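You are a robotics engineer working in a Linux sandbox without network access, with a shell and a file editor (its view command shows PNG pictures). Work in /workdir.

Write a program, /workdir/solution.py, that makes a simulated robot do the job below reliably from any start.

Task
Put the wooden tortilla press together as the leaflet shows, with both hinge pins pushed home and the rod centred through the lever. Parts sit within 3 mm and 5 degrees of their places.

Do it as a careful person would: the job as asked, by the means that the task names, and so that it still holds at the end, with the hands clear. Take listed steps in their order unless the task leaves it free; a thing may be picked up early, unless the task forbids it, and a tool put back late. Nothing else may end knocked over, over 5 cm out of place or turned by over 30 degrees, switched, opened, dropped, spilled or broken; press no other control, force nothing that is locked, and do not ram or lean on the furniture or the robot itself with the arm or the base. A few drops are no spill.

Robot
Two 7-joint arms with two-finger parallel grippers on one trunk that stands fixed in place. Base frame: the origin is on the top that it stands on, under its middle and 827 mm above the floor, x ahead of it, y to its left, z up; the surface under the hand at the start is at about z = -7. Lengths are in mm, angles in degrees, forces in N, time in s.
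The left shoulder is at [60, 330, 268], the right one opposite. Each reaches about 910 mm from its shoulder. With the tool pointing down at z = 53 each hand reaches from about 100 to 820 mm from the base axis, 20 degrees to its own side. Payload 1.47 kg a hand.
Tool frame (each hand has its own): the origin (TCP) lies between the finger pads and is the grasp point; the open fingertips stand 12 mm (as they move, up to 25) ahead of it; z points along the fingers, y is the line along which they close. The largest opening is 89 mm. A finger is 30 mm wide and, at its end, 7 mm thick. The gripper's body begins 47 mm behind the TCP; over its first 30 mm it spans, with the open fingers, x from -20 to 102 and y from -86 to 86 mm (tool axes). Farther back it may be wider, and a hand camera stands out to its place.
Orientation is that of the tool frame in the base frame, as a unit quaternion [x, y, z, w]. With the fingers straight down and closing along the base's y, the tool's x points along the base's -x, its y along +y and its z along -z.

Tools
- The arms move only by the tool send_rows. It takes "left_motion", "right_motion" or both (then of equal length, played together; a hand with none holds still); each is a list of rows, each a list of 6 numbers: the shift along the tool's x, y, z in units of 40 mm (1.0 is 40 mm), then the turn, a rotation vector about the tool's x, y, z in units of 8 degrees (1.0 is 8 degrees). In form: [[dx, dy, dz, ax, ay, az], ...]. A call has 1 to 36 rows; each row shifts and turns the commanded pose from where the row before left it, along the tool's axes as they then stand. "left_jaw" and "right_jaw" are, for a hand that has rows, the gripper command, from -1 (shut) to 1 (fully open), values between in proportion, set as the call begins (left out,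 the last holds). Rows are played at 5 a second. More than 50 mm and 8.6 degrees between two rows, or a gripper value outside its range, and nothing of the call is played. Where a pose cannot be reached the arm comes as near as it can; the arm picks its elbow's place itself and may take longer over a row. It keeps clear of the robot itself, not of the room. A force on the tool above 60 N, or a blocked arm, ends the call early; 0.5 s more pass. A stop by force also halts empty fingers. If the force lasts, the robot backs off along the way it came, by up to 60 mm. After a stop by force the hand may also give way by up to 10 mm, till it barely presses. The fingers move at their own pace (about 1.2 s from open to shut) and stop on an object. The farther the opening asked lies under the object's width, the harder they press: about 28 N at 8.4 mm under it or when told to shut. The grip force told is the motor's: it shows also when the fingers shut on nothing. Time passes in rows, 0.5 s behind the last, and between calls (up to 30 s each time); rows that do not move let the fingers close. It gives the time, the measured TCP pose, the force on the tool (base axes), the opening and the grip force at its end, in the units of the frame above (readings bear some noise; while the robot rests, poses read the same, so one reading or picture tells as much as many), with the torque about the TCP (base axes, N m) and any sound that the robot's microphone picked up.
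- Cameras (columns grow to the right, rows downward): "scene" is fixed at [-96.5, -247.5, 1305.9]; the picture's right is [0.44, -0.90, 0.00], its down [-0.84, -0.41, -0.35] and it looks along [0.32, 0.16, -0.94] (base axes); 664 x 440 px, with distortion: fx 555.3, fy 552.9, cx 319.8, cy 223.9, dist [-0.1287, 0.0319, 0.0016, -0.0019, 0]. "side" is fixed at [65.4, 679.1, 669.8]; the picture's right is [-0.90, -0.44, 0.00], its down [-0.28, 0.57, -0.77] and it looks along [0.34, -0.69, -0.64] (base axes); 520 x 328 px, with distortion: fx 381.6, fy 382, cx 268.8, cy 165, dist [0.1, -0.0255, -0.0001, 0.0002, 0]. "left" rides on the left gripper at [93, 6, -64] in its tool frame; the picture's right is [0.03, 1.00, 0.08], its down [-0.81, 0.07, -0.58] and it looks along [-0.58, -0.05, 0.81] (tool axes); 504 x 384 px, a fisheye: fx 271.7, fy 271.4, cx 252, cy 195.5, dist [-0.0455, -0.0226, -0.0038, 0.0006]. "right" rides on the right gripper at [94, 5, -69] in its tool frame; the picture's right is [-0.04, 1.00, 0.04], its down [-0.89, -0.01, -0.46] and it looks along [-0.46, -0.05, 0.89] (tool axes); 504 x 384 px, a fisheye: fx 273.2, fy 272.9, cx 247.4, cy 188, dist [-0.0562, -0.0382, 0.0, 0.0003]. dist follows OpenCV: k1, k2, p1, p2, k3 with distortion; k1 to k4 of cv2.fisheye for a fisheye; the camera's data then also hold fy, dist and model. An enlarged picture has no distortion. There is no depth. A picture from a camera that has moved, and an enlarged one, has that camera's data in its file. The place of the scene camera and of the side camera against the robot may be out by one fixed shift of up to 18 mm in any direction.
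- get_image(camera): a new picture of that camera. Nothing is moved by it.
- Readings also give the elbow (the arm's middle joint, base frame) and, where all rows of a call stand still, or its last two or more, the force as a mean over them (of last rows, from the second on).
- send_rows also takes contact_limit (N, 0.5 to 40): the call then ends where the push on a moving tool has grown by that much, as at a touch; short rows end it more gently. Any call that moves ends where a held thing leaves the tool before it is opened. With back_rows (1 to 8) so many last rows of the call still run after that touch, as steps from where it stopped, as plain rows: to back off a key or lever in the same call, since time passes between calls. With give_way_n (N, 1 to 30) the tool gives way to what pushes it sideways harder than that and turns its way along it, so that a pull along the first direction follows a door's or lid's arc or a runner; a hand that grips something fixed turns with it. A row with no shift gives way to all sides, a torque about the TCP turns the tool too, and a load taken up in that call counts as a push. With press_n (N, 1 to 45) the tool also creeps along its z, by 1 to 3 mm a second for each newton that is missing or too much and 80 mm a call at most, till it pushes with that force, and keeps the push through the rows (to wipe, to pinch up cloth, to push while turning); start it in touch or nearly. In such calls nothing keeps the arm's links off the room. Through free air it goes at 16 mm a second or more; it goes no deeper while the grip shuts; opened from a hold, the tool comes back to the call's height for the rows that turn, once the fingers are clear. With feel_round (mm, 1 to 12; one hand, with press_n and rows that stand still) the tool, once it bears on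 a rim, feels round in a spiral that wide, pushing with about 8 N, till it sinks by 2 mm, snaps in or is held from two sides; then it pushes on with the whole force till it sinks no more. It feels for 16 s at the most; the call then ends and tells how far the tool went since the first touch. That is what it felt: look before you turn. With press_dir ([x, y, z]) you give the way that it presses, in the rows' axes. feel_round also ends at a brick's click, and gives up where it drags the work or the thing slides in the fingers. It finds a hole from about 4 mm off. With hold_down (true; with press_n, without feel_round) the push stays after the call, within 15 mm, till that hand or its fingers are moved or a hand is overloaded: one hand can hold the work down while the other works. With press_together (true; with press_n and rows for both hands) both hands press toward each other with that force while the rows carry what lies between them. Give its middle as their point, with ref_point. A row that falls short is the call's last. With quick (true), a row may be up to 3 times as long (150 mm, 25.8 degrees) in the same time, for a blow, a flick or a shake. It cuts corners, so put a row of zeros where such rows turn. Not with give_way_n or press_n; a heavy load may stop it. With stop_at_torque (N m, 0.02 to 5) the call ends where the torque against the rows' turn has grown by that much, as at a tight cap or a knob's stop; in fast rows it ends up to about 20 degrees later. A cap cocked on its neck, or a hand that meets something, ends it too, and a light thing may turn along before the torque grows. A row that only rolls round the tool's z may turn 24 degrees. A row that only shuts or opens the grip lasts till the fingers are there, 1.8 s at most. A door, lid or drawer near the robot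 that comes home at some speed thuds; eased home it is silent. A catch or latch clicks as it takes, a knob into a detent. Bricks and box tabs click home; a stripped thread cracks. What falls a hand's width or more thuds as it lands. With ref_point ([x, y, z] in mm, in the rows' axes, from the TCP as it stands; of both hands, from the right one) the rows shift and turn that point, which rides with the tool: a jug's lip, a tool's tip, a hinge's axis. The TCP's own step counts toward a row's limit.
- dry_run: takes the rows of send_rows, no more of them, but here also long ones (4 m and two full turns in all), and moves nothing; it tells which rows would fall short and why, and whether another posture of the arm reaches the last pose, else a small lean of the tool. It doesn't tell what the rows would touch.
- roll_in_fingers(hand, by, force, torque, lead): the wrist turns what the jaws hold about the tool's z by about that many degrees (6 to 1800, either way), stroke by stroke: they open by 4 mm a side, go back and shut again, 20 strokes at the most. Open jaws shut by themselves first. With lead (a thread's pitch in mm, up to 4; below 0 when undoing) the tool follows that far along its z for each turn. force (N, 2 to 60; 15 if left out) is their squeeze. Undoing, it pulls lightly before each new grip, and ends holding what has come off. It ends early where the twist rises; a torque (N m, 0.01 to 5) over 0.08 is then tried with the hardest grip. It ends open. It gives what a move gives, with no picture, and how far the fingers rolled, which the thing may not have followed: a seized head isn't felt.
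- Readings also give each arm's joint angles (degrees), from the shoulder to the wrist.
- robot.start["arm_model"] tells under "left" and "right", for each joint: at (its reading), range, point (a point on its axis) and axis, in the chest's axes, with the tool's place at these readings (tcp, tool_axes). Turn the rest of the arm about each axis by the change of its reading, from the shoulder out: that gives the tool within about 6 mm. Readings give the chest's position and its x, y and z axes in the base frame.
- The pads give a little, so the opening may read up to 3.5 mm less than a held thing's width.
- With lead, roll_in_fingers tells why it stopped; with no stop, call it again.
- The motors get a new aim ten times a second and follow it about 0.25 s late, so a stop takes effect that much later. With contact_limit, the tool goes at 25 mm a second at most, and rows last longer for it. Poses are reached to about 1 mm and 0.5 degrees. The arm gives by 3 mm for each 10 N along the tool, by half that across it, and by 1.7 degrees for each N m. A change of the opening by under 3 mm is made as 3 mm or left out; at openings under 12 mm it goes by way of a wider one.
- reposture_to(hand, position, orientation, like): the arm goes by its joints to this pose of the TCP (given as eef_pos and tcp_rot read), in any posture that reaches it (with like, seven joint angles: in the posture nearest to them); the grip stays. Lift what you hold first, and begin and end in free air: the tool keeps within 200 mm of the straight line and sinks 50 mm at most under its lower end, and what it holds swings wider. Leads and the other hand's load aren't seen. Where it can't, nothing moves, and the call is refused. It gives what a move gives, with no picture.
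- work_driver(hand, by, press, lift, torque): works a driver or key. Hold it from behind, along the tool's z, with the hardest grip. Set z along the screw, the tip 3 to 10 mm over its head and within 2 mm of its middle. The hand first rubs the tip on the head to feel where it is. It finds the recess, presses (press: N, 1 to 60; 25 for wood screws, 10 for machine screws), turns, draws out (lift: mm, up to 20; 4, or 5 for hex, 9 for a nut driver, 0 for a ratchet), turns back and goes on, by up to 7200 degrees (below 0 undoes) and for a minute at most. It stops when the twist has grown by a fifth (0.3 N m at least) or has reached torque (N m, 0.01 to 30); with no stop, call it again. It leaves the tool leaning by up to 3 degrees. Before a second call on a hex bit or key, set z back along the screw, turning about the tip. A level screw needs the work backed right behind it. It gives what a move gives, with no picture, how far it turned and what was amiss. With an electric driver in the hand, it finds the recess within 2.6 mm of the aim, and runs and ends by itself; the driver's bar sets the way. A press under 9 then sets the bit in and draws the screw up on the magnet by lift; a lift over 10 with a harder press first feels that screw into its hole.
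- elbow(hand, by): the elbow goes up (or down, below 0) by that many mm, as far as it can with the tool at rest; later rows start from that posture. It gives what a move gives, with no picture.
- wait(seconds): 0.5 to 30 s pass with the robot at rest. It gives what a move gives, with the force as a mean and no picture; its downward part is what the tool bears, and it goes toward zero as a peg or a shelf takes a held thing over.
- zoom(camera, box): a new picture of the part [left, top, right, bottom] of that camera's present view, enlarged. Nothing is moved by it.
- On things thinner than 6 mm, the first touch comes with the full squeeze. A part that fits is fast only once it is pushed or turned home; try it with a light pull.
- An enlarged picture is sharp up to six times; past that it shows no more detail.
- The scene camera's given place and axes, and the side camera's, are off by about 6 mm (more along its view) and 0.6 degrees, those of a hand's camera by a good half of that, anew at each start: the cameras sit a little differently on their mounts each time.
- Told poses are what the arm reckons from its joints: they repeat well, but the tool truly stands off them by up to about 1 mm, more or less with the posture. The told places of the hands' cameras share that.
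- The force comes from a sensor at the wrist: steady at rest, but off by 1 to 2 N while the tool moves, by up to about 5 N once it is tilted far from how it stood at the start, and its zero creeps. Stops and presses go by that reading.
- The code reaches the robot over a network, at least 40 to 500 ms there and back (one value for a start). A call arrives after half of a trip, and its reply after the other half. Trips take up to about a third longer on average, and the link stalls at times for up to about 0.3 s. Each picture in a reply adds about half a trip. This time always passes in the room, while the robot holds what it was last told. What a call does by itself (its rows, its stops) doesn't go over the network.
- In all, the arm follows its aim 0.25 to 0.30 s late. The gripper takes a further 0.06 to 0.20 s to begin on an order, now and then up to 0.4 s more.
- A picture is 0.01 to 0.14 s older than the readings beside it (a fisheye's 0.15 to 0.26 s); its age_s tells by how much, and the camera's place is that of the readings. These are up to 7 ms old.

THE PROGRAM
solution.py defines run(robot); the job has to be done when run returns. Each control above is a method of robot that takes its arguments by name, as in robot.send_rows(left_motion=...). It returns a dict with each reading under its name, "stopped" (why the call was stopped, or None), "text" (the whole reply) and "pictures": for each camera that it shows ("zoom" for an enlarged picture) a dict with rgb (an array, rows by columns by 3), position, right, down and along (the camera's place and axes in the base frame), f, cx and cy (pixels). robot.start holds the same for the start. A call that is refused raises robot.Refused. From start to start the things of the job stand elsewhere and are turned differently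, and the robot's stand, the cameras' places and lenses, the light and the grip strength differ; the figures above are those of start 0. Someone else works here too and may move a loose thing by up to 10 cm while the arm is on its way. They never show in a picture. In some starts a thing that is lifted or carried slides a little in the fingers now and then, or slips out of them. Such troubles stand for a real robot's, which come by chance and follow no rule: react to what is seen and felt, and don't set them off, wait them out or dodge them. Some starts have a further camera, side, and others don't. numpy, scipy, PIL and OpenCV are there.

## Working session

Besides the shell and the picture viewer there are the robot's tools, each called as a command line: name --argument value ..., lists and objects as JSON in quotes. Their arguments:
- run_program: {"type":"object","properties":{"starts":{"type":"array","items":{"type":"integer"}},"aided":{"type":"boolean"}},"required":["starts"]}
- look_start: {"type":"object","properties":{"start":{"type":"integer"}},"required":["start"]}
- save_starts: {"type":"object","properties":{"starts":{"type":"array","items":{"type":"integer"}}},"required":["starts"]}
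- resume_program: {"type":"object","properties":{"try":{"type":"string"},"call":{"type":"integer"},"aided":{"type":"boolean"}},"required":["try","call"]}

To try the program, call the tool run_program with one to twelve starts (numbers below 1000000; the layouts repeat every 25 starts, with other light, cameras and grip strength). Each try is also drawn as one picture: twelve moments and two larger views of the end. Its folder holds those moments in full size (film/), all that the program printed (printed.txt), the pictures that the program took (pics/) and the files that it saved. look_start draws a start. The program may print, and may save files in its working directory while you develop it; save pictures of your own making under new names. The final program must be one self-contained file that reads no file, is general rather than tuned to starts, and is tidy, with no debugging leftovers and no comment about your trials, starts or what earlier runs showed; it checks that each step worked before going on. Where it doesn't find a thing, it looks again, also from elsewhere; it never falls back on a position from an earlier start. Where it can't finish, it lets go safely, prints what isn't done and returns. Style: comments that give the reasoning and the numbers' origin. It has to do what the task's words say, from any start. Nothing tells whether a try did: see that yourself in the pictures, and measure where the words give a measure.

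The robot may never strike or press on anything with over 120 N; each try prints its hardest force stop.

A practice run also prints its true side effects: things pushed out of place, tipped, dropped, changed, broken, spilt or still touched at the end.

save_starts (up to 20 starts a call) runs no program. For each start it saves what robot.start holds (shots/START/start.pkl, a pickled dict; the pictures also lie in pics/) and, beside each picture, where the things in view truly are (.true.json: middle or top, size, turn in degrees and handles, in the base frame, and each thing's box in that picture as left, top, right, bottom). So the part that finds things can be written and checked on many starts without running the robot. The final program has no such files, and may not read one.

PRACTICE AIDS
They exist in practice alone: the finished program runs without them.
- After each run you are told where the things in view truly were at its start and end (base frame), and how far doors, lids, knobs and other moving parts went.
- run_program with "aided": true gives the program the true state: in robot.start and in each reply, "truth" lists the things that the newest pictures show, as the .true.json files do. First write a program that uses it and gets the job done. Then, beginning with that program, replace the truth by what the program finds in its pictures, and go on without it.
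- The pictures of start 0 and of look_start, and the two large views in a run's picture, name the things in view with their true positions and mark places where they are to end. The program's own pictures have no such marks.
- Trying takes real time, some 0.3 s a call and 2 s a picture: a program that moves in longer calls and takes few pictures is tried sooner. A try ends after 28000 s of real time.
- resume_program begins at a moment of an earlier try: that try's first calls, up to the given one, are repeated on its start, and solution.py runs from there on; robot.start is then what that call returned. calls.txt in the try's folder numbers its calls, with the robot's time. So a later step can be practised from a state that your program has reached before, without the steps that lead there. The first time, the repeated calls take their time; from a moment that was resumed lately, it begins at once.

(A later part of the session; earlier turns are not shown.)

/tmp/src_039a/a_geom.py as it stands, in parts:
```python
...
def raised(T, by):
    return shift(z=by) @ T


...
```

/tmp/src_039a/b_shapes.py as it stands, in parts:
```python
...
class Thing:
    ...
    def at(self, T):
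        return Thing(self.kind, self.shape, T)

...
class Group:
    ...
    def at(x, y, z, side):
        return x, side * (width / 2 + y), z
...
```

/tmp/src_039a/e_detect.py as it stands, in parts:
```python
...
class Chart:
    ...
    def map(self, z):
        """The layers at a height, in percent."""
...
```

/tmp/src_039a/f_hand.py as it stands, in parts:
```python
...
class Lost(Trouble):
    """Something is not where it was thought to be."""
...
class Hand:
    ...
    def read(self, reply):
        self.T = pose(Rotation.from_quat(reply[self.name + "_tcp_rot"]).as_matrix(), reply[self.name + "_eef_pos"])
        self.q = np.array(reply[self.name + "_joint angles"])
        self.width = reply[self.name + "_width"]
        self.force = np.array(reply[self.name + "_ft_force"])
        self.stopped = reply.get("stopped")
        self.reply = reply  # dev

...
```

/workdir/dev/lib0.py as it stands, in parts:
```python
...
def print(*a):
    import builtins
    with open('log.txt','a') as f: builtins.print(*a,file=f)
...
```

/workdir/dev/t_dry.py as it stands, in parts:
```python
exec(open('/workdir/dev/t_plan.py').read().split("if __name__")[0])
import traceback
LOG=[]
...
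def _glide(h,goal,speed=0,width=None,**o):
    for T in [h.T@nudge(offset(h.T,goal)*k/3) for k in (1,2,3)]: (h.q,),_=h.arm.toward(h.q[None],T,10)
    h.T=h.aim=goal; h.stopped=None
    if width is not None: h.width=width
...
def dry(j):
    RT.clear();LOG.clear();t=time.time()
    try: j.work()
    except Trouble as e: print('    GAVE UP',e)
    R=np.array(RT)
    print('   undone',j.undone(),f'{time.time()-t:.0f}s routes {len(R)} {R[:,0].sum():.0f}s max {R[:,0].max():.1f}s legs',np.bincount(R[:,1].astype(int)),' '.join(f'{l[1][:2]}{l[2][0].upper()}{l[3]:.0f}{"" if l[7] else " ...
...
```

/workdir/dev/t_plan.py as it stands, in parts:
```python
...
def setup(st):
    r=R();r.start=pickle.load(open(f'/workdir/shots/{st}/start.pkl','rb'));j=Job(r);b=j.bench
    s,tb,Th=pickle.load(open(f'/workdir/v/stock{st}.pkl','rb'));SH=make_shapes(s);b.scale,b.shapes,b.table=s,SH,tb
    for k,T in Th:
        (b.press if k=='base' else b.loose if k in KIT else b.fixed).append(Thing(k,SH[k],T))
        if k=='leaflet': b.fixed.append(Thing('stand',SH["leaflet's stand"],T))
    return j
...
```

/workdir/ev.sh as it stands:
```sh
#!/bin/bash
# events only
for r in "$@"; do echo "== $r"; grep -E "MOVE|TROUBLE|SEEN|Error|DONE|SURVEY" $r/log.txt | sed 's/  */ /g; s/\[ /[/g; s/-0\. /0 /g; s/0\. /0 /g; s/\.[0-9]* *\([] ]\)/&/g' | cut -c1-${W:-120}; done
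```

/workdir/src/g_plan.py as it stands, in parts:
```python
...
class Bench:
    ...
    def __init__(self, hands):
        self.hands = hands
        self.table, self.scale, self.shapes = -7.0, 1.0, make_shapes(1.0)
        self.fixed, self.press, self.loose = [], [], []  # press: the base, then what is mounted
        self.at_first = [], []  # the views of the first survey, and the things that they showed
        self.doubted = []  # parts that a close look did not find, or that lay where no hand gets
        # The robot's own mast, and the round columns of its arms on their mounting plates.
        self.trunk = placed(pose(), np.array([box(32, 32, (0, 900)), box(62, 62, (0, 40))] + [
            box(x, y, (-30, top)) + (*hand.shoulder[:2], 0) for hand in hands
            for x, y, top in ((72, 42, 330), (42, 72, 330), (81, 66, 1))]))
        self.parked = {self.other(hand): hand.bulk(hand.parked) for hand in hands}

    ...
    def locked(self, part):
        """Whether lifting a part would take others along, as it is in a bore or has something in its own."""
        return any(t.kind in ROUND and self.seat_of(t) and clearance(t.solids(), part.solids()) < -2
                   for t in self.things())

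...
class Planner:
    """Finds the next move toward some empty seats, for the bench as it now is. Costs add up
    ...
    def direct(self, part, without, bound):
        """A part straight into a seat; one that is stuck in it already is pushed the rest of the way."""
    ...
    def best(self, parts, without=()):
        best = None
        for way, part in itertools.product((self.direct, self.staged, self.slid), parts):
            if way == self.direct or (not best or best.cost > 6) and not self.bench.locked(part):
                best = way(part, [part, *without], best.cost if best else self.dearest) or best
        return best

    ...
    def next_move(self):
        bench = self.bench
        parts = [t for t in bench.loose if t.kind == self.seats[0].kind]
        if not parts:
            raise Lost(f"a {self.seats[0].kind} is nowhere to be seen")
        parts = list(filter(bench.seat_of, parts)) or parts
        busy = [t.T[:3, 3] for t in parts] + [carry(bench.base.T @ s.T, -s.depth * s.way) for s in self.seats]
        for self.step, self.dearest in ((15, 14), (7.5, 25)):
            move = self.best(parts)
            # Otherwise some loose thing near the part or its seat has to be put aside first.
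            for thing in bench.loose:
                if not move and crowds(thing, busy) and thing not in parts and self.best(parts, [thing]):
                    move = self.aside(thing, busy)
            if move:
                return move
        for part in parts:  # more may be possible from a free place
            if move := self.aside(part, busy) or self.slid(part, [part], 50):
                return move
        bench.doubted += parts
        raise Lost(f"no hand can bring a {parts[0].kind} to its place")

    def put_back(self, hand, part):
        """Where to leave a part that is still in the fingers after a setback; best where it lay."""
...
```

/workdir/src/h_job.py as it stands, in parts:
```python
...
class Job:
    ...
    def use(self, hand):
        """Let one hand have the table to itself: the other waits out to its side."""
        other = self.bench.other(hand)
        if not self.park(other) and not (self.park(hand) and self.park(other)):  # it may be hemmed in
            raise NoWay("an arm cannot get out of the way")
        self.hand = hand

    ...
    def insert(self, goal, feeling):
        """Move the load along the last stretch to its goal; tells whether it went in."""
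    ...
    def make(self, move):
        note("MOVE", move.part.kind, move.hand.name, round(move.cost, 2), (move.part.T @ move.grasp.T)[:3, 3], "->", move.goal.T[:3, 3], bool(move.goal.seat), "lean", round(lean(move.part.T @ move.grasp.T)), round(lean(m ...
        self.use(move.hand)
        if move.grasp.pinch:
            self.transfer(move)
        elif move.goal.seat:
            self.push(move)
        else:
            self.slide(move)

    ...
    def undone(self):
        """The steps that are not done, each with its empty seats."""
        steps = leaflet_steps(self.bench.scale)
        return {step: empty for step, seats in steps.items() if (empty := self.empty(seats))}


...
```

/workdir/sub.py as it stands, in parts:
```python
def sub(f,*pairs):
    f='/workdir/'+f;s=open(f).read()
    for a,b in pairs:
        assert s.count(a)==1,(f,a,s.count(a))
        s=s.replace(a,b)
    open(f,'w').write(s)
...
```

```bash
cd /workdir && python - <<'EOF'
import sys
sys.path.insert(0,'/workdir')
from sub import *
sub('src/g_plan.py',
('''        bench.doubted += parts
        raise Lost(f"no hand''','''        bench.doubted += parts
        for hand in bench.hands:  # with nothing else left, what failed gets another chance
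            hand.refused.clear()
        raise Lost(f"no hand'''))
EOF
cat dev/t_dry.py | head -70; (python dev/t_dry.py 0 1 2 3 4 5 6 7 8 9 10 11 > /tmp/dryA.txt 2>&1 &) ; timeout 570 python dev/t_dry.py 12 13 14 15 16 17 18 19 20 21 22 23 24 > /tmp/dryB.txt 2>&1; tail -40 /tmp/dryB.txt | cut -c1-200
```

```text
exec(open('/workdir/dev/t_plan.py').read().split("if __name__")[0])
import traceback
LOG=[]
def note(*a):
    if a and isinstance(a[0],str) and any(k in a[0] for k in os.environ.get('SHOW','TROUBLE NOWAY route').split()): print('   ',*a,flush=True)
    LOG.append(a)
show=lambda *a:0
class V:
    def __init__(s,T): s.T=T
class Ev:
    def __init__(s,*a): pass
    def score(s,*a): return 1,1
Evidence=Ev; lengthwise=lambda shape,T,*a:T
def _swing(h,q): h.q=np.array(q); h.T=h.aim=h.arm.tool_at(q); h.swings=getattr(h,'swings',0)+1
def _glide(h,goal,speed=0,width=None,**o):
    for T in [h.T@nudge(offset(h.T,goal)*k/3) for k in (1,2,3)]: (h.q,),_=h.arm.toward(h.q[None],T,10)
    h.T=h.aim=goal; h.stopped=None
    if width is not None: h.width=width
def _jaws(h,w): h.width=getattr(h,'expect',0) if w==0 else w; h.expect=0 if w==0 else getattr(h,'expect',0)
Hand.swing=_swing;Hand.glide=_glide;Hand.jaws=_jaws;Hand.rest=lambda h:0;Hand.reaches=lambda h,p:True
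Hand.views=lambda h,p,r:[V(h.T@h.mount)]
def _drive(h,g,m): h.glide(g); return 0
Hand.drive=_drive
Hand.press=lambda h,way,f,*a,**o: h.glide(raised(h.aim,-8 if f>5 else 8))
Job.refit=Job.refit_press=Job.glance=lambda *a,**k:0
Job.refit_load=lambda j:True
def _survey(j):
    for h in j.hands: h.calibrated=True
    aside=next(j.asides)
    n=[len(j.overview(h,aside)) for h in (j.hand,j.bench.other(j.hand))]
    if min(n)<9: print('    overview',n)
    j.lost,j.unseen=False,None
Job.survey=_survey
_take=Job.take
def _take2(j,m): m.hand.expect=m.grasp.width; _take(j,m)
Job.take=_take2
_post=Route.postures;RT=[]
def _post2(r):
    t=time.time()
    try: w=_post(r);RT.append((time.time()-t,len(w)));return w
    except NoWay: RT.append((time.time()-t,0));raise
Route.postures=_post2
def dry(j):
    RT.clear();LOG.clear();t=time.time()
    try: j.work()
    except Trouble as e: print('    GAVE UP',e)
    R=np.array(RT)
    print('   undone',j.undone(),f'{time.time()-t:.0f}s routes {len(R)} {R[:,0].sum():.0f}s max {R[:,0].max():.1f}s legs',np.bincount(R[:,1].astype(int)),' '.join(f'{l[1][:2]}{l[2][0].upper()}{l[3]:.0f}{"" if l[7] else "s"}' for l in LOG if l[0]=='MOVE'),flush=True)
if __name__=='__main__':
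  for st in map(int,sys.argv[1:]):
    print('start',st,flush=True);dry(setup(st))
start 12
   undone {} 65s routes 126 3s max 0.1s legs [  0 102  16   8] shL3 shL12s shR8 plR2 piR4 piR1 piL5 piL1 taR2 taR2 leL2 roL6 roL0
start 13
   undone {} 49s routes 117 3s max 0.2s legs [ 0 93 17  7] shR1 shR1 plR1 piL4 piL1 piR5 piR1 taR1 taL3 leL1 roL5 roL1
start 14
   undone {} 52s routes 113 2s max 0.2s legs [ 0 96 11  6] shR1 shR1 plR3 piR4 piR1 piL5 piL2 taL1 taL2 leL1 roL5 roL0
start 15
   undone {} 57s routes 124 2s max 0.1s legs [ 0 98 19  7] shR1 shL2 plL2 piL4 piL1 piR4 piR1 taL2 taL8s taL5 leL1 roL4 roL0
start 16
   undone {} 52s routes 117 2s max 0.2s legs [ 0 99 12  6] shR1 shR1 plR2 piL4 piL1 piR5 piR0 taR1 taR1 leR2 roR5 roR1
start 17
   undone {} 121s routes 119 2s max 0.2s legs [  0 102   9   8] shR1 shR2 plR3 piL5 piL1 piR8 piR1 taR1 taR3 leR2 roL6 roL1
start 18
   undone {} 56s routes 119 2s max 0.2s legs [  0 101  11   7] shR1 shR1 plR3 piL4 piL1 piR5 piR1 taR1 taR2 leL2 roL5 roL1
start 19
    GAVE UP the short post does not get to its place
   undone {'short posts in the wide-set mortises': [<__main__.Seat object at 0x7fed25dbf380>], 'plate between the short posts': [<__main__.Seat object at 0x7fed25dbf850>], 'hinge pins pushed home': [<
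start 20
    TROUBLE NoWay('the other hand cannot hold the press')
```

```bash
cd /workdir && grep -A2 "start 19" /tmp/dryB.txt | sed 's/undone {.*}/ /' | cut -c1-500; cat /tmp/dryA.txt | cut -c1-200; W=150 bash ev.sh runs/038_start19 | head -12; cat dev/t_plan.py
```

```text
start 19
    GAVE UP the short post does not get to its place
     66s routes 130 1s max 0.1s legs [  0 127   3] shR2 shR9s shR8s shR8s shR8s shR8s shR8s shR8s shR8s shR8s shR8s shR8s shR8s shR8s shR8s shR8s shR8s shR8s shR8s shR8s shR8s shR8s shR8s shR8s shR8s
start 0
   undone {} 65s routes 122 3s max 0.2s legs [ 0 98 15  9] shR1 shL3 plR3 piL4 piL1 piR9 piR1 taR1 taL2 leL1 roL4 roL0
start 1
   undone {} 54s routes 119 3s max 0.5s legs [ 0 98  9  9  2  1] shR0 shL2 plR3 piL5 piL1 piL5 piL1 taR2 taR2 leR4 roR5 roR0
start 2
   undone {} 168s routes 122 3s max 0.2s legs [ 0 97 19  5  1] shR1 shR2 plL3 piL8 piL3 piL10s piR9 piR3 taR1 taR2 leR2 roR5 roR0
start 3
   undone {} 63s routes 123 3s max 0.2s legs [ 0 97 19  7] shR1 shL3 plR3 piL4 piL1 piR11s piR6 piR0 taR2 taR6 leR1 roR6 roR0
start 4
   undone {} 76s routes 118 3s max 0.2s legs [ 0 95 15  8] shR1 shL2 plL2 piL4 piL1 piR8 piR1 taR1 taL9 leR3 roR6 roR0
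start 5
   undone {} 52s routes 120 3s max 0.1s legs [ 0 95 17  8] shR1 shL2 plR3 piL5 piL1 piR5 piR0 taR1 taL3 leL1 roL5 roL0
start 6
   undone {} 58s routes 122 2s max 0.2s legs [  0 103  15   4] shR1 shR1 plR1 piL5 piL1 piR10s piR7 piR2 taR1 taL3 leL2 roL5 roL1
start 7
== runs/038_start19
 367 SURVEY 2 missing []
 368 MOVE short post right 1.68 [270.98 -167.13 53.91] -> [430.19 -25.13 39.82] True lean 15 15 [3.6 0 25.21] [0.97 0 -0.26] 48.8644
 455 SEEN short post [0.46 0 0.64]
 459 MOVE short post right 8.17 [568.86 -147.07 25.71] -> [400 20 46.05] False lean 15 15 [-18.91 0 7.6 ] [-0.26 0 0.97] 48.8644
 509 SEEN short post None
 509 MOVE short post right 4.52 [399.88 45.35 65.01] -> [457.83 104.56 40.26] True lean 45 45 [-19.32 0 25.63] [0.71 0 0.71] 48.8644
 577 SEEN short post [0.4 0 0.22]
 578 MOVE plate right 1.73 [281.27 279.78 55.96] -> [358.77 57.82 56.46] True lean 0 0 [0 -19.82 29.15] [-1. 0 -0.] 43.064800000000005
 652 SEEN plate [1.27 0.83 0.08]
 698 MOVE pin left 4.39 [443.71 314.44 33.88] -> [460.53 115.79 47.57] True lean 6 0 [-17.08 0 20.28] [-1. 0 -0.] 33.3988
 843 SEEN pin [15.91 2.46 0.1 ]
exec(open('/workdir/dev/base.py').read())
note=lambda *a:0
class R: pass
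def play(j,out=print):
    b=j.bench;ok=True
    for name,seats in leaflet_steps(b.scale).items():
        for k in range(8):
            if not j.empty(seats): break
            t=time.time();pl=Planner(b,j.empty(seats))
            try: m=pl.next_move()
            except Trouble as e:
                ok=False;p=[p for p in b.loose if p.kind==seats[0].kind][0];out('  NONE',e,p.T[:3,3],round(time.time()-t,1));p.T=b.base.T@j.empty(seats)[0].T;continue
            out(f" {m.part.kind[:5]} {m.hand.name[0]} {m.cost:.1f} {lean(m.part.T@m.grasp.T):.0f}/{lean(m.goal.T@m.grasp.T):.0f}",'PUSH' if not m.grasp.width else '' if m.goal.seat else f'STAGE{m.goal.T[:3,3].round()}',f'{time.time()-t:.0f}s',end=';')
            m.part.T=upright(m.part.kind,m.goal.T)
    out();return ok
def setup(st):
    r=R();r.start=pickle.load(open(f'/workdir/shots/{st}/start.pkl','rb'));j=Job(r);b=j.bench
    s,tb,Th=pickle.load(open(f'/workdir/v/stock{st}.pkl','rb'));SH=make_shapes(s);b.scale,b.shapes,b.table=s,SH,tb
    for k,T in Th:
        (b.press if k=='base' else b.loose if k in KIT else b.fixed).append(Thing(k,SH[k],T))
        if k=='leaflet': b.fixed.append(Thing('stand',SH["leaflet's stand"],T))
    return j
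if __name__=='__main__':
  for st in map(int,sys.argv[1:]):
    print('start',st,end=':');play(setup(st))
```

```bash
cd /workdir && cat > /tmp/q7.py <<'EOF'
exec(open('/workdir/dev/t_dry.py').read().split("if __name__=='__main__':\n  for st in map(int,sys.argv[1:]):\n    print('start',st,flush")[0])
MOST_MOVES=2
j=setup(19);dry(j);b=j.bench
for l in LOG:
    if l[0]=='MOVE': print(*l)
seats=list(j.undone().values())[0];p=[t for t in b.loose if t.kind=='short post'][0];print(p.T)
for dz in (0,4):
    P=Planner(b,seats);q=p.at(raised(p.T,dz))
    m=P.direct(q,[p],25);print(dz,m and m.cost)
EOF
python /tmp/q7.py | cut -c1-200
```

```text
    GAVE UP the short post does not get to its place
   undone {'short posts in the wide-set mortises': [<__main__.Seat object at 0x7f0774b6f690>], 'plate between the short posts': [<__main__.Seat object at 0x7f077462e200>], 'hinge pins pushed home': [<
MOVE short post right 1.68 [ 270.98 -167.13   53.91] -> [430.43 -25.15  39.33] True lean 15 15 [ 3.6  -0.   25.21] [ 0.97 -0.   -0.26] 48.8644
MOVE short post right 9.36 [ 566.44 -149.39   26.91] -> [300.    20.    45.13] False lean 30 30 [-20.12   0.     4.25] [-0.5   0.    0.87] 48.8644
MOVE short post right 7.82 [291.16  28.84  56.93] -> [300.    20.    45.13] False lean 0 0 [-15.8   0.   12.5] [ 0. -0.  1.] 48.8644
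[[ -0.    -0.71  -0.71 300.  ]
 [  0.    -0.71   0.71  20.  ]
 [ -1.     0.     0.    41.13]
 [  0.     0.     0.     1.  ]]
0 9.52266434414219
4 4.990427258942968
```

```bash
cd /workdir && python - <<'EOF'
import sys
sys.path.insert(0,'/workdir')
from sub import *
sub('src/g_plan.py',
('''        self.doubted = []  # parts''','''        self.detours = Counter()  # the moves, by kind of part, that did not lead to a seat
        self.doubted = []  # parts'''),
('''        best = None
        for way, part in itertools.product((self.direct, self.staged, self.slid), parts):
            if way == self.direct or (not best or best.cost > 6) and not self.bench.locked(part):
''','''        """The cheapest move of one of some parts. Each detour made lowers the demands on a direct move."""
        best, good_enough = None, 6 + 2 * self.bench.detours[parts[0].kind]
        for way, part in itertools.product((self.direct, self.staged, self.slid), parts):
            if way == self.direct or (not best or best.cost > good_enough) and not self.bench.locked(part):
'''))
sub('src/h_job.py',
('''        self.use(move.hand)
        if move.grasp.pinch:''','''        self.bench.detours[move.part.kind] += not move.goal.seat
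        self.use(move.hand)
        if move.grasp.pinch:'''))
sub('dev/t_dry.py',("def _glide(h,goal,speed=0,width=None,**o):\n","def _glide(h,goal,speed=0,width=None,**o):\n    if o.get('contact_limit')==4 and speed==6: goal=raised(goal,4)\n"),
("print('   undone',j.undone(),","print('   undone',list(j.undone()),"),
("_take=Job.take","_slide=Job.slide\ndef _slide2(j,m): _slide(j,m); m.part.T=m.goal.T\nJob.slide=_slide2\n_take=Job.take"))
EOF
timeout 575 python dev/t_dry.py 19 20 21 22 23 24 > /tmp/dryB.txt 2>&1; tail -40 /tmp/dryB.txt | cut -c1-200; tail -n +15 /tmp/dryA.txt | cut -c1-200
```

```text
start 19
   undone [] 53s routes 123 2s max 0.1s legs [  0 103  11   9] shR2 shR9s shR5 plR2 piL4 piL1 piR6 piR1 taR1 taL3 leL1 roL5 roL1
start 20
    TROUBLE NoWay('the other hand cannot hold the press')
   undone [] 89s routes 132 3s max 0.1s legs [  0 107  12  13] shR0 shL3 plR3 piL6 piL1s piL7 piL3 piL10s piR5 piR2 taR1 taL3 leL1 roL5 roL0
start 21
   undone [] 168s routes 130 2s max 0.1s legs [  0 108  16   6] shR1 shL3 plL2 piL8s piL4 piL1 piL9s piR4 piR1 taR1 taR2 leR2 roL6 roL0
start 22
   undone [] 71s routes 152 3s max 0.2s legs [  0 122  22   8] shR1 shR1 plR1 piL4 piL1 piL20s piL11s piR4 piR0 taR1 taL2 leL1 roL4 roL0
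start 23
   undone [] 53s routes 123 2s max 0.1s legs [  0 105  12   6] shR2 shR9s shR5 plR2 piR3 piR0 piL5 piL1 taL1 taR2 leR2 roR6 roR1
start 24
   undone [] 71s routes 120 2s max 0.1s legs [ 0 99 14  7] shR1 shR2 plR1 piL4 piL1 piR7 piR1 taR2 taL2 leL4 roL5 roL0
start 7
   undone {} 51s routes 117 2s max 0.2s legs [ 0 96 16  4  1] shR0 shR2 plR2 piR4 piR1 piL5 piL1 taL1 taR3 leL2 roL5 roL0
start 8
   undone {} 65s routes 123 3s max 0.1s legs [  0 101  14   7   1] shR1 shR3 plR1 piR5 piR1 piL6 piL2 taL1 taL10s taR6 leL2 roL5 roL0
start 9
      route took 21
      route took 29
      route took 43
      route took 24
   undone {} 80s routes 134 4s max 0.8s legs [  0 104  23   3   2   2] shR12s shR5 shR13s shL6 plL3 piL5 piL2 piR7 piR1 taR1 taL11s taL5 leL2 roL5 roL0
start 10
   undone {} 54s routes 118 2s max 0.1s legs [ 0 97 14  7] shR1 shR2 plR1 piR4 piR1 piL4 piL1 taL1 taR2 leR2 roL6 roL1
start 11
   undone {} 169s routes 119 3s max 0.2s legs [ 0 98 10 10  1] shR1 shL2 plR3 piR4 piR1 piL11 piL1 taL2 taR3 leR2 roR6 roR0
```

```bash
cd /workdir && cat dev/t_mc2.py; (python dev/t_mc2.py 101 1100 > /tmp/mcA.txt 2>&1 &); (python dev/t_mc2.py 202 1100 > /tmp/mcB.txt 2>&1 &) ; python build.py final >/dev/null; cp solution.py /tmp/final_preview.py; python build.py; awk 'length>120 {print FILENAME":"FNR": "length}' /tmp/final_preview.py | wc -l; cat build.py
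```

```text
exec(open('/workdir/dev/t_plan.py').read().split("if __name__")[0])
rng=np.random.default_rng(int(sys.argv[1]));t00=time.time();cnt=Counter()
def against(b,part,seat):
    c=carry(b.base.T,seat.T[:3,3])
    for _ in range(500):
        R=resting_poses(part.kind,part.shape,True);R=R[rng.integers(len(R))]
        if part.kind=='tall post' and abs(R[2,2])>.7: continue
        p=c[:2]+rng.normal(size=2)*90;T=shift(*p)@turn(Z,rng.uniform(0,360))@R
        if not(150<p[0]<650 and abs(p[1])<380): continue
        F=b.laid_flat(part,T)
        if F is T or clearance(part.at(raised(F,4)).solids(),b.solids([part]))<1: continue
        d=carry(turn(Z,rng.uniform(0,360)),X);O=b.solids([part])
        for k in range(100):
            G=pose(at=d)@F
            if clearance(part.at(raised(G,4)).solids(),O)<0.3: return F
            if k%5==0 and b.laid_flat(part,G) is G: break
            F=G
while time.time()-t00<float(sys.argv[2]):
    st=rng.integers(12);j=setup(st);b=j.bench;steps=list(leaflet_steps(b.scale).values());k=rng.choice([0,0,2,2,3,3,4,5])
    for seats in steps[:k]:
        for s,p in zip(seats,[p for p in b.loose if p.kind==seats[0].kind]): p.T=b.base.T@s.T
        j.empty(seats)
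    seats=steps[k];P=[p for p in b.loose if p.kind==seats[0].kind];i=rng.integers(len(seats))
    if len(P)>1: P[1].T=b.base.T@seats[1-i].T
    part=P[0];part.T=against(b,part,seats[i]);T0=part.T
    if T0 is None: continue
    s='';t=time.time()
    for n in range(7):
        if not j.empty(seats): break
        try: m=Planner(b,j.empty(seats)).next_move()
        except Trouble as e: s+='X';break
        s+='a' if m.part is not part else ('m' if m.goal.seat else 's') if m.grasp.width else 'p' if m.goal.seat else 'D'
        m.part.T=upright(m.part.kind,m.goal.T)
    cnt[part.kind,s]+=1
    if 'X' in s or len(s)>5: print(st,part.kind,s,T0[:3,3],T0[:2,0],T0[2,:3],round(time.time()-t),[t.kind for t in b.things([part]) if clearance(part.at(raised(T0,6)).solids(),t.solids())<4],flush=True)
print(sorted(cnt.items()))
2603 lines
16
import sys,glob,re
src=''.join(open(f).read() for f in sorted(glob.glob('/workdir/src/[a-y]_*.py')))
if 'final' in sys.argv:
    src=''.join(l for l in src.splitlines(True) if not l.rstrip().endswith('# dev'))
else:
    src="import os\nos.environ['OMP_NUM_THREADS']='1';os.environ['OPENBLAS_NUM_THREADS']='1'\n"+src+open('/workdir/dev/hooks.py').read()
    for a in sys.argv[1:]: src+=open(f'/workdir/dev/{a}.py').read()
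open('/workdir/solution.py','w').write(src);compile(src,'solution.py','exec');print(len(src.splitlines()),'lines')
```

```bash
cd /workdir && cat src/d_vision.py
```

```text
# ---------------------------------------------------------------------------
# Fitting shapes to the edges in pictures
# ---------------------------------------------------------------------------

def camera_pose(picture):
    axes = np.stack([picture["right"], picture["down"], picture["along"]], 1)
    return pose(Rotation.from_matrix(axes).as_matrix(), picture["position"])


class View:
    """An enlarged (so undistorted) picture from a hand's camera."""

    # Brightness and two colour differences of the logarithm: shade drops out of the last
    # two, and they count double because the wood's grain is mostly in the first.
    MIX = np.array([[0.3, 0.5, 0.2], [2.0, -2.0, 0.0], [0.0, 1.2, -1.2]], np.float32)
    LOG = np.log(np.arange(256, dtype=np.float32) + 15)  # the 15 damps the noise in the dark

    def __init__(self, picture, T, near=(), cast=0.0):
        self.T, self.near, self.f = T, list(near), picture["f"]  # near: the gripper and its load
        self.centre = np.array([picture["cx"], picture["cy"]]) - 0.5  # told from the pixel's corner
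        self.rgb, self.cast = np.ascontiguousarray(picture["rgb"], np.uint8), np.float32(cast)

    def pixels(self, points):
        p = carry(inv(self.T), points)
        return p[..., :2] / np.maximum(p[..., 2:], 1.0) * self.f + self.centre

    def shows(self, points, others=()):
        """Which points are in the frame and hidden neither by the hand nor by a thing."""
        uv = self.pixels(points)
        seen = ((uv > 5) & (uv < np.array(self.rgb.shape[1::-1]) - 6)).all(1)
        seen[seen] = ~hidden(points[seen], self.T[:3, 3], self.near + list(others))
        return seen

    def sample(self, uv):
        grid = uv.reshape(len(uv), -1, 2).astype(np.float32)
        rgb = cv2.remap(self.rgb, grid, None, cv2.INTER_LINEAR, borderMode=cv2.BORDER_REPLICATE)
        return cv2.transform(cv2.LUT(rgb, self.LOG), self.MIX).reshape(uv.shape[:-1] + (3,)) - self.cast


def paints(colours):
    """How red and how grey (steel, paper) colours are, 0 to 1. The first colour difference exceeds
    the second by at most 0.9 in wood and at least 1.1 in the red paint; no wood is colourless."""
    red = np.clip(0.5 + (colours[..., 1] - colours[..., 2] - 1.0) / 0.4, 0, 1)
    grey = np.clip(1.5 - (np.abs(colours[..., 1]) / 2 + np.abs(colours[..., 2])) / 0.25, 0, 1)
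    return np.stack([red, grey], -1)


class Evidence:
    """For points on a shape's outline, how sharp an edge the pictures show at each
    distance across it."""

    def __init__(self, shape, T, views, reach, others=(), most=260):
        self.bin = min(0.1, reach / 30)
        self.across = np.arange(-round(reach / self.bin), round(reach / self.bin) + 1) * self.bin
        parts = [self._look(shape, T, view, reach, others, most) for view in views]
        parts = [p for p in parts if p] or [(np.empty((0, 3)),) * 2 + (np.empty(0), np.empty((0, len(self.across))))]
        self.points, self.normals, self.pixel, self.edges = (np.concatenate(p) for p in zip(*parts))

    def _look(self, shape, T, view, reach, others, most):
        eye = carry(inv(T), view.T[:3, 3])
        lines = shape.outline(eye)
        lines = lines[view.shows(carry(T, lines[:, :3]), others)]
        normals = np.cross(unit(lines[:, :3] - eye), lines[:, 3:])
        keep = np.flatnonzero(np.linalg.norm(normals, axis=1) > 0.25)  # not seen end on
        if len(keep) < 6:
            return None
        keep = keep[np.linspace(0, len(keep) - 1, min(most, len(keep))).astype(int)]
        points, normals = lines[keep, :3], unit(normals[keep])
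        uv = view.pixels(carry(T, points))
        along = unit(view.pixels(carry(T, points + 0.1 * lines[keep, 3:])) - uv)
        across = along[:, ::-1] * [1, -1]
        per_mm = ((view.pixels(carry(T, points + 0.1 * normals)) - uv) * across).sum(1) / 0.1
        across, pixel = across * np.sign(per_mm)[:, None], 1 / np.abs(per_mm)
        span = int(reach / pixel.min()) + 7
        grid = uv[:, None, None] + np.arange(-span, span + 1)[:, None, None] * across[:, None, None] \
            + np.arange(-3, 4, 1.5)[:, None] * along[:, None, None]
        profile = view.sample(grid).mean(2)
        # Grain and shadows are soft: what is as steep at three times the blur is no edge.
        fine, soft = (np.linalg.norm(gaussian_filter1d(profile, blur, axis=1, order=1, mode="nearest"), axis=2)
                      for blur in (0.9, 2.7))
        before, here, after = fine[:, :-2], fine[:, 1:-1], fine[:, 2:]
        i, k = np.nonzero((here >= before) & (here > after))
        bend = np.minimum(before[i, k] - 2 * here[i, k] + after[i, k], -1e-9)
        place = (k + 1 - span + 0.5 * (before[i, k] - after[i, k]) / bend) * pixel[i]
        sharp = np.maximum(here[i, k] - soft[i, k + 1], 0) ** 2
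        column = np.round((place - self.across[0]) / self.bin).astype(int)
        inside = (column >= 0) & (column < len(self.across))
        edges = np.zeros((len(points), len(self.across)), np.float32)
        edges[i[inside], column[inside]] = (sharp / (sharp + 0.02 ** 2))[inside]  # half at a 10 % step
        return points, normals, pixel, edges

    def slopes(self, about):
        """How far each point moves across its edge per mm, per degree and per % of size."""
        arm = self.points - about
        return np.c_[self.normals, np.radians(np.cross(arm, self.normals)), (arm * self.normals).sum(1) / 100]

    def near(self, tolerance):
        return maximum_filter1d(self.edges, 2 * round(tolerance / self.bin) + 1, axis=1)

    def score(self, tolerance):
        """The share of the outline that lies on edges, less the share that would by chance; and
        the same for its worse half by corners, which is low where only a side or two happen to fit."""
        if len(self.points) < 15:
            return 0.0, 0.0
        near = self.near(tolerance)
        chance = near[:, np.abs(self.across) > 2 * tolerance].mean()
        on_edge = (near[:, len(self.across) // 2] - chance) / (1 - chance)
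        corner = (self.points > self.points.mean(0)) @ (1, 2, 4)
        by_corner = np.bincount(corner, on_edge)[corner] / np.bincount(corner)[corner]
        return float(on_edge.mean()), float(np.sort(by_corner)[:len(corner) // 2].mean())

    def search(self, slopes, random):
        """The step, in units of its spread, that puts most points on edges: a cloud of
        guesses that is drawn together round its best."""
        some = np.linspace(0, len(slopes) - 1, min(450, len(slopes))).astype(int)
        moves = (slopes[some] / self.bin).astype(np.float32)
        size = np.sqrt((slopes ** 2).sum(1).mean())
        guesses = random.normal(size=(4000, slopes.shape[1]))
        guesses[0] = 0
        for scatter in (0.4, 0.25, 0.15, 0.08, 0.04):
            tolerance = max(0.6 * scatter * size, 0.7 * np.median(self.pixel))
            table = gaussian_filter1d(self.near(tolerance)[some], tolerance / self.bin / 2, axis=1)
            table[:, [0, -1]] = table.mean(1, keepdims=True)
            columns = guesses.astype(np.float32) @ moves.T + len(self.across) / 2
            columns = np.clip(columns, 0, len(self.across) - 1).astype(np.int32)
            merit = table[np.arange(len(some)), columns].mean(1) - 0.002 * (guesses ** 2).sum(1)
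            best = guesses[np.argsort(-merit)[:40]]
            guesses = np.repeat(best, 30, 0)
            guesses += scatter * random.normal(size=guesses.shape) * random.random((len(guesses), 1))
        return best[0]

    def settle(self, slopes, step, home, window):
        """Robust least squares from `step` onto the nearest edges, held lightly at `home`."""
        rows = np.arange(len(slopes))
        for narrow in (1.0, 0.7, 0.5, 0.4):
            width = np.maximum(window * narrow, self.pixel)
            off = self.across - (slopes @ step)[:, None]
            column = (self.edges * np.exp(-0.5 * (off / width[:, None]) ** 2)).argmax(1)
            found, sharp = self.across[column], self.edges[rows, column]
            for _ in range(3):
                # Neighbouring points err alike, so each counts as if good to 0.5 mm + 2 pixels.
                weight = sharp / (1 + ((found - slopes @ step) / width) ** 2) ** 2 / (0.5 + 2 * self.pixel) ** 2
                step = np.linalg.solve((slopes.T * weight) @ slopes + np.eye(len(step)),
                                       (slopes.T * weight) @ found + home)
        return step


def freedom(T, frame, shifts, turns, size=0.0):
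    """Spreads (mm along and degrees about the axes of `frame`, % of size) as the columns
    of the steps that a shape at pose T may take."""
    axes = T[:3, :3].T @ frame[:3, :3]
    steps = np.zeros((7, 7))
    steps[:3, :3], steps[3:6, 3:6], steps[6, 6] = axes * shifts, axes * turns, size
    return steps


Fit = namedtuple("Fit", "T score worse_half paint size")
FOUND = 0.4  # from near by, a shape that is there scores 0.5 to 0.9, one that is not under 0.35
PAINTED = 0.1  # the least vote on its paint, which runs from -1 to 1


def painted(shape, T):
    """The points at which a shape at a pose shows paint, and which. Steel on end mirrors the table instead."""
    shown = shape.paint[(shape.paint[:, 3] == RED) | (abs(T[2, 0]) < 0.6)]
    return carry(T, shown[:, :3]), shown[:, 3].astype(int)


def paint_votes(points, paint, views, others):
    """For each point the views' votes on whether it shows its paint (1) or not (-1), and how many
    were cast. Red that is seen against another red thing proves nothing."""
    votes, voters, reds = np.zeros(len(points)), 0, [t for t in others if t.kind in ("pin", "lever")]
    for view in views if len(points) else ():
        eye = view.T[:3, 3]
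        seen = view.shows(points, others) & ~((paint == RED) & hidden(2 * points - eye, eye, reds))
        votes += seen * (2 * paints(view.sample(view.pixels(points)))[np.arange(len(points)), paint] - 1)
        voters += seen.sum()
    return votes, voters


def fit(shape, T, views, spread, others=(), about=(0, 0, 0), tolerance=0.6, search=True, most=260):
    """Move a shape from pose T, within `spread` about its point `about`, onto the edges in
    the views. Gives its pose, its scores (0 chance, 1 all edges there) and a size factor."""
    random = np.random.default_rng(0)
    gone, about, size = np.zeros(spread.shape[1]), np.array(about, float), 1.0
    for rough in ([True] if search else []) + [False]:
        reach = 5 * tolerance + (3 * np.abs(spread[:3]).max() + 1.5 * np.abs(spread[3:6]).max()) * rough
        seen = Evidence(shape, T, views, reach, others, most)
        if len(seen.points) < 15:
            return Fit(T, 0.0, 0.0, 0.0, 1.0)
        slopes = seen.slopes(about) @ spread
        step = seen.search(slopes, random) if rough else np.r_[np.zeros(len(gone) - 1), gone[-1]]
        step = seen.settle(slopes, step, -np.r_[gone[:-1], 0], 1.6 * tolerance)
        move = spread @ step
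        T, size = T @ pose(at=about) @ nudge(move) @ pose(at=-about), 1 + move[6] / 100
        gone = np.r_[gone[:-1] + step[:-1], step[-1]]
    votes, voters = paint_votes(*painted(shape, T), views, others)
    score, worse_half = Evidence(shape, T, views, 6 * tolerance, others, most).score(tolerance)
    paint = votes.sum() / max(voters, 1)
    score += 0.15 * paint  # shiny steel has soft edges
    if not len(votes):  # bare wood has no paint to show; steel on end only just passes
        paint = 2 * PAINTED if len(shape.paint) else 1.0
    return Fit(T, score, worse_half, paint, size)


def fit_firmly(shape, T, views, tight, loose, *args, clearly=0.07, **options):
    """A fit within a tight spread, unless a loose one is clearly better: given room that it
    doesn't need, a shape may settle on the wrong one of two close edges."""
    first = fit(shape, T, views, tight, *args, **options)
    second = fit(shape, T, views, loose, *args, **options)
    return second if second.score > first.score + clearly else first


def lengthwise(shape, T, views, others):
    """A round part's sides fit wherever it is along its axis, so slide its first stripe onto its paint."""
    start, end, paint = shape.paint[0, 0] - 1, shape.paint[11, 0] + 1, int(shape.paint[0, 3])
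    slides = np.arange(-50, 50, 0.25)
    votes, _ = paint_votes(carry(T, np.outer(np.arange(start - 50, end + 51, 0.25), X)), paint, views, others)
    merit = np.convolve(votes, np.ones(round((end - start) / 0.25)), "valid")[:len(slides)]
    return T @ shift(slides[np.argmax(gaussian_filter1d(merit, 4) - 0.05 * np.abs(slides))])


def crosswise(shape, found, views, others, **options):
    """The highlight on steel and the edge of its shadow can pass for its sides. Such a fit lies
    a radius aside and misses the paint, so try from either side of it."""
    aside = 3.5 * unit(np.cross(Z, found.T[:3, 0]))
    fits = [fit(shape, pose(at=side * aside) @ found.T, views, freedom(found.T, pose(), 0.7, (0, 0, 1)), others,
                search=False, **options) for side in (-1, 1) if found.paint < PAINTED]
    return max([found] + [f for f in fits if f.paint > 0.7], key=lambda f: f.score + f.paint / 4)


def end_for_end(shape, T, views, others):
    """A post's body fits either way round, so turn the post if its other end shows more of a tenon."""
    tenon, body = Joinery(1, shape.boxes[1:]), Thing("post", Blocks(shape.boxes[:1]), T)
    turned = T @ pose(at=shape.boxes[0].sum(0)) @ turn(X, 180)
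    here, there = (Evidence(tenon, P, views, 5, [body, *others]).score(0.8)[0] for P in (T, turned))
    return turned if there > max(here + 0.15, 0.3) else T
```

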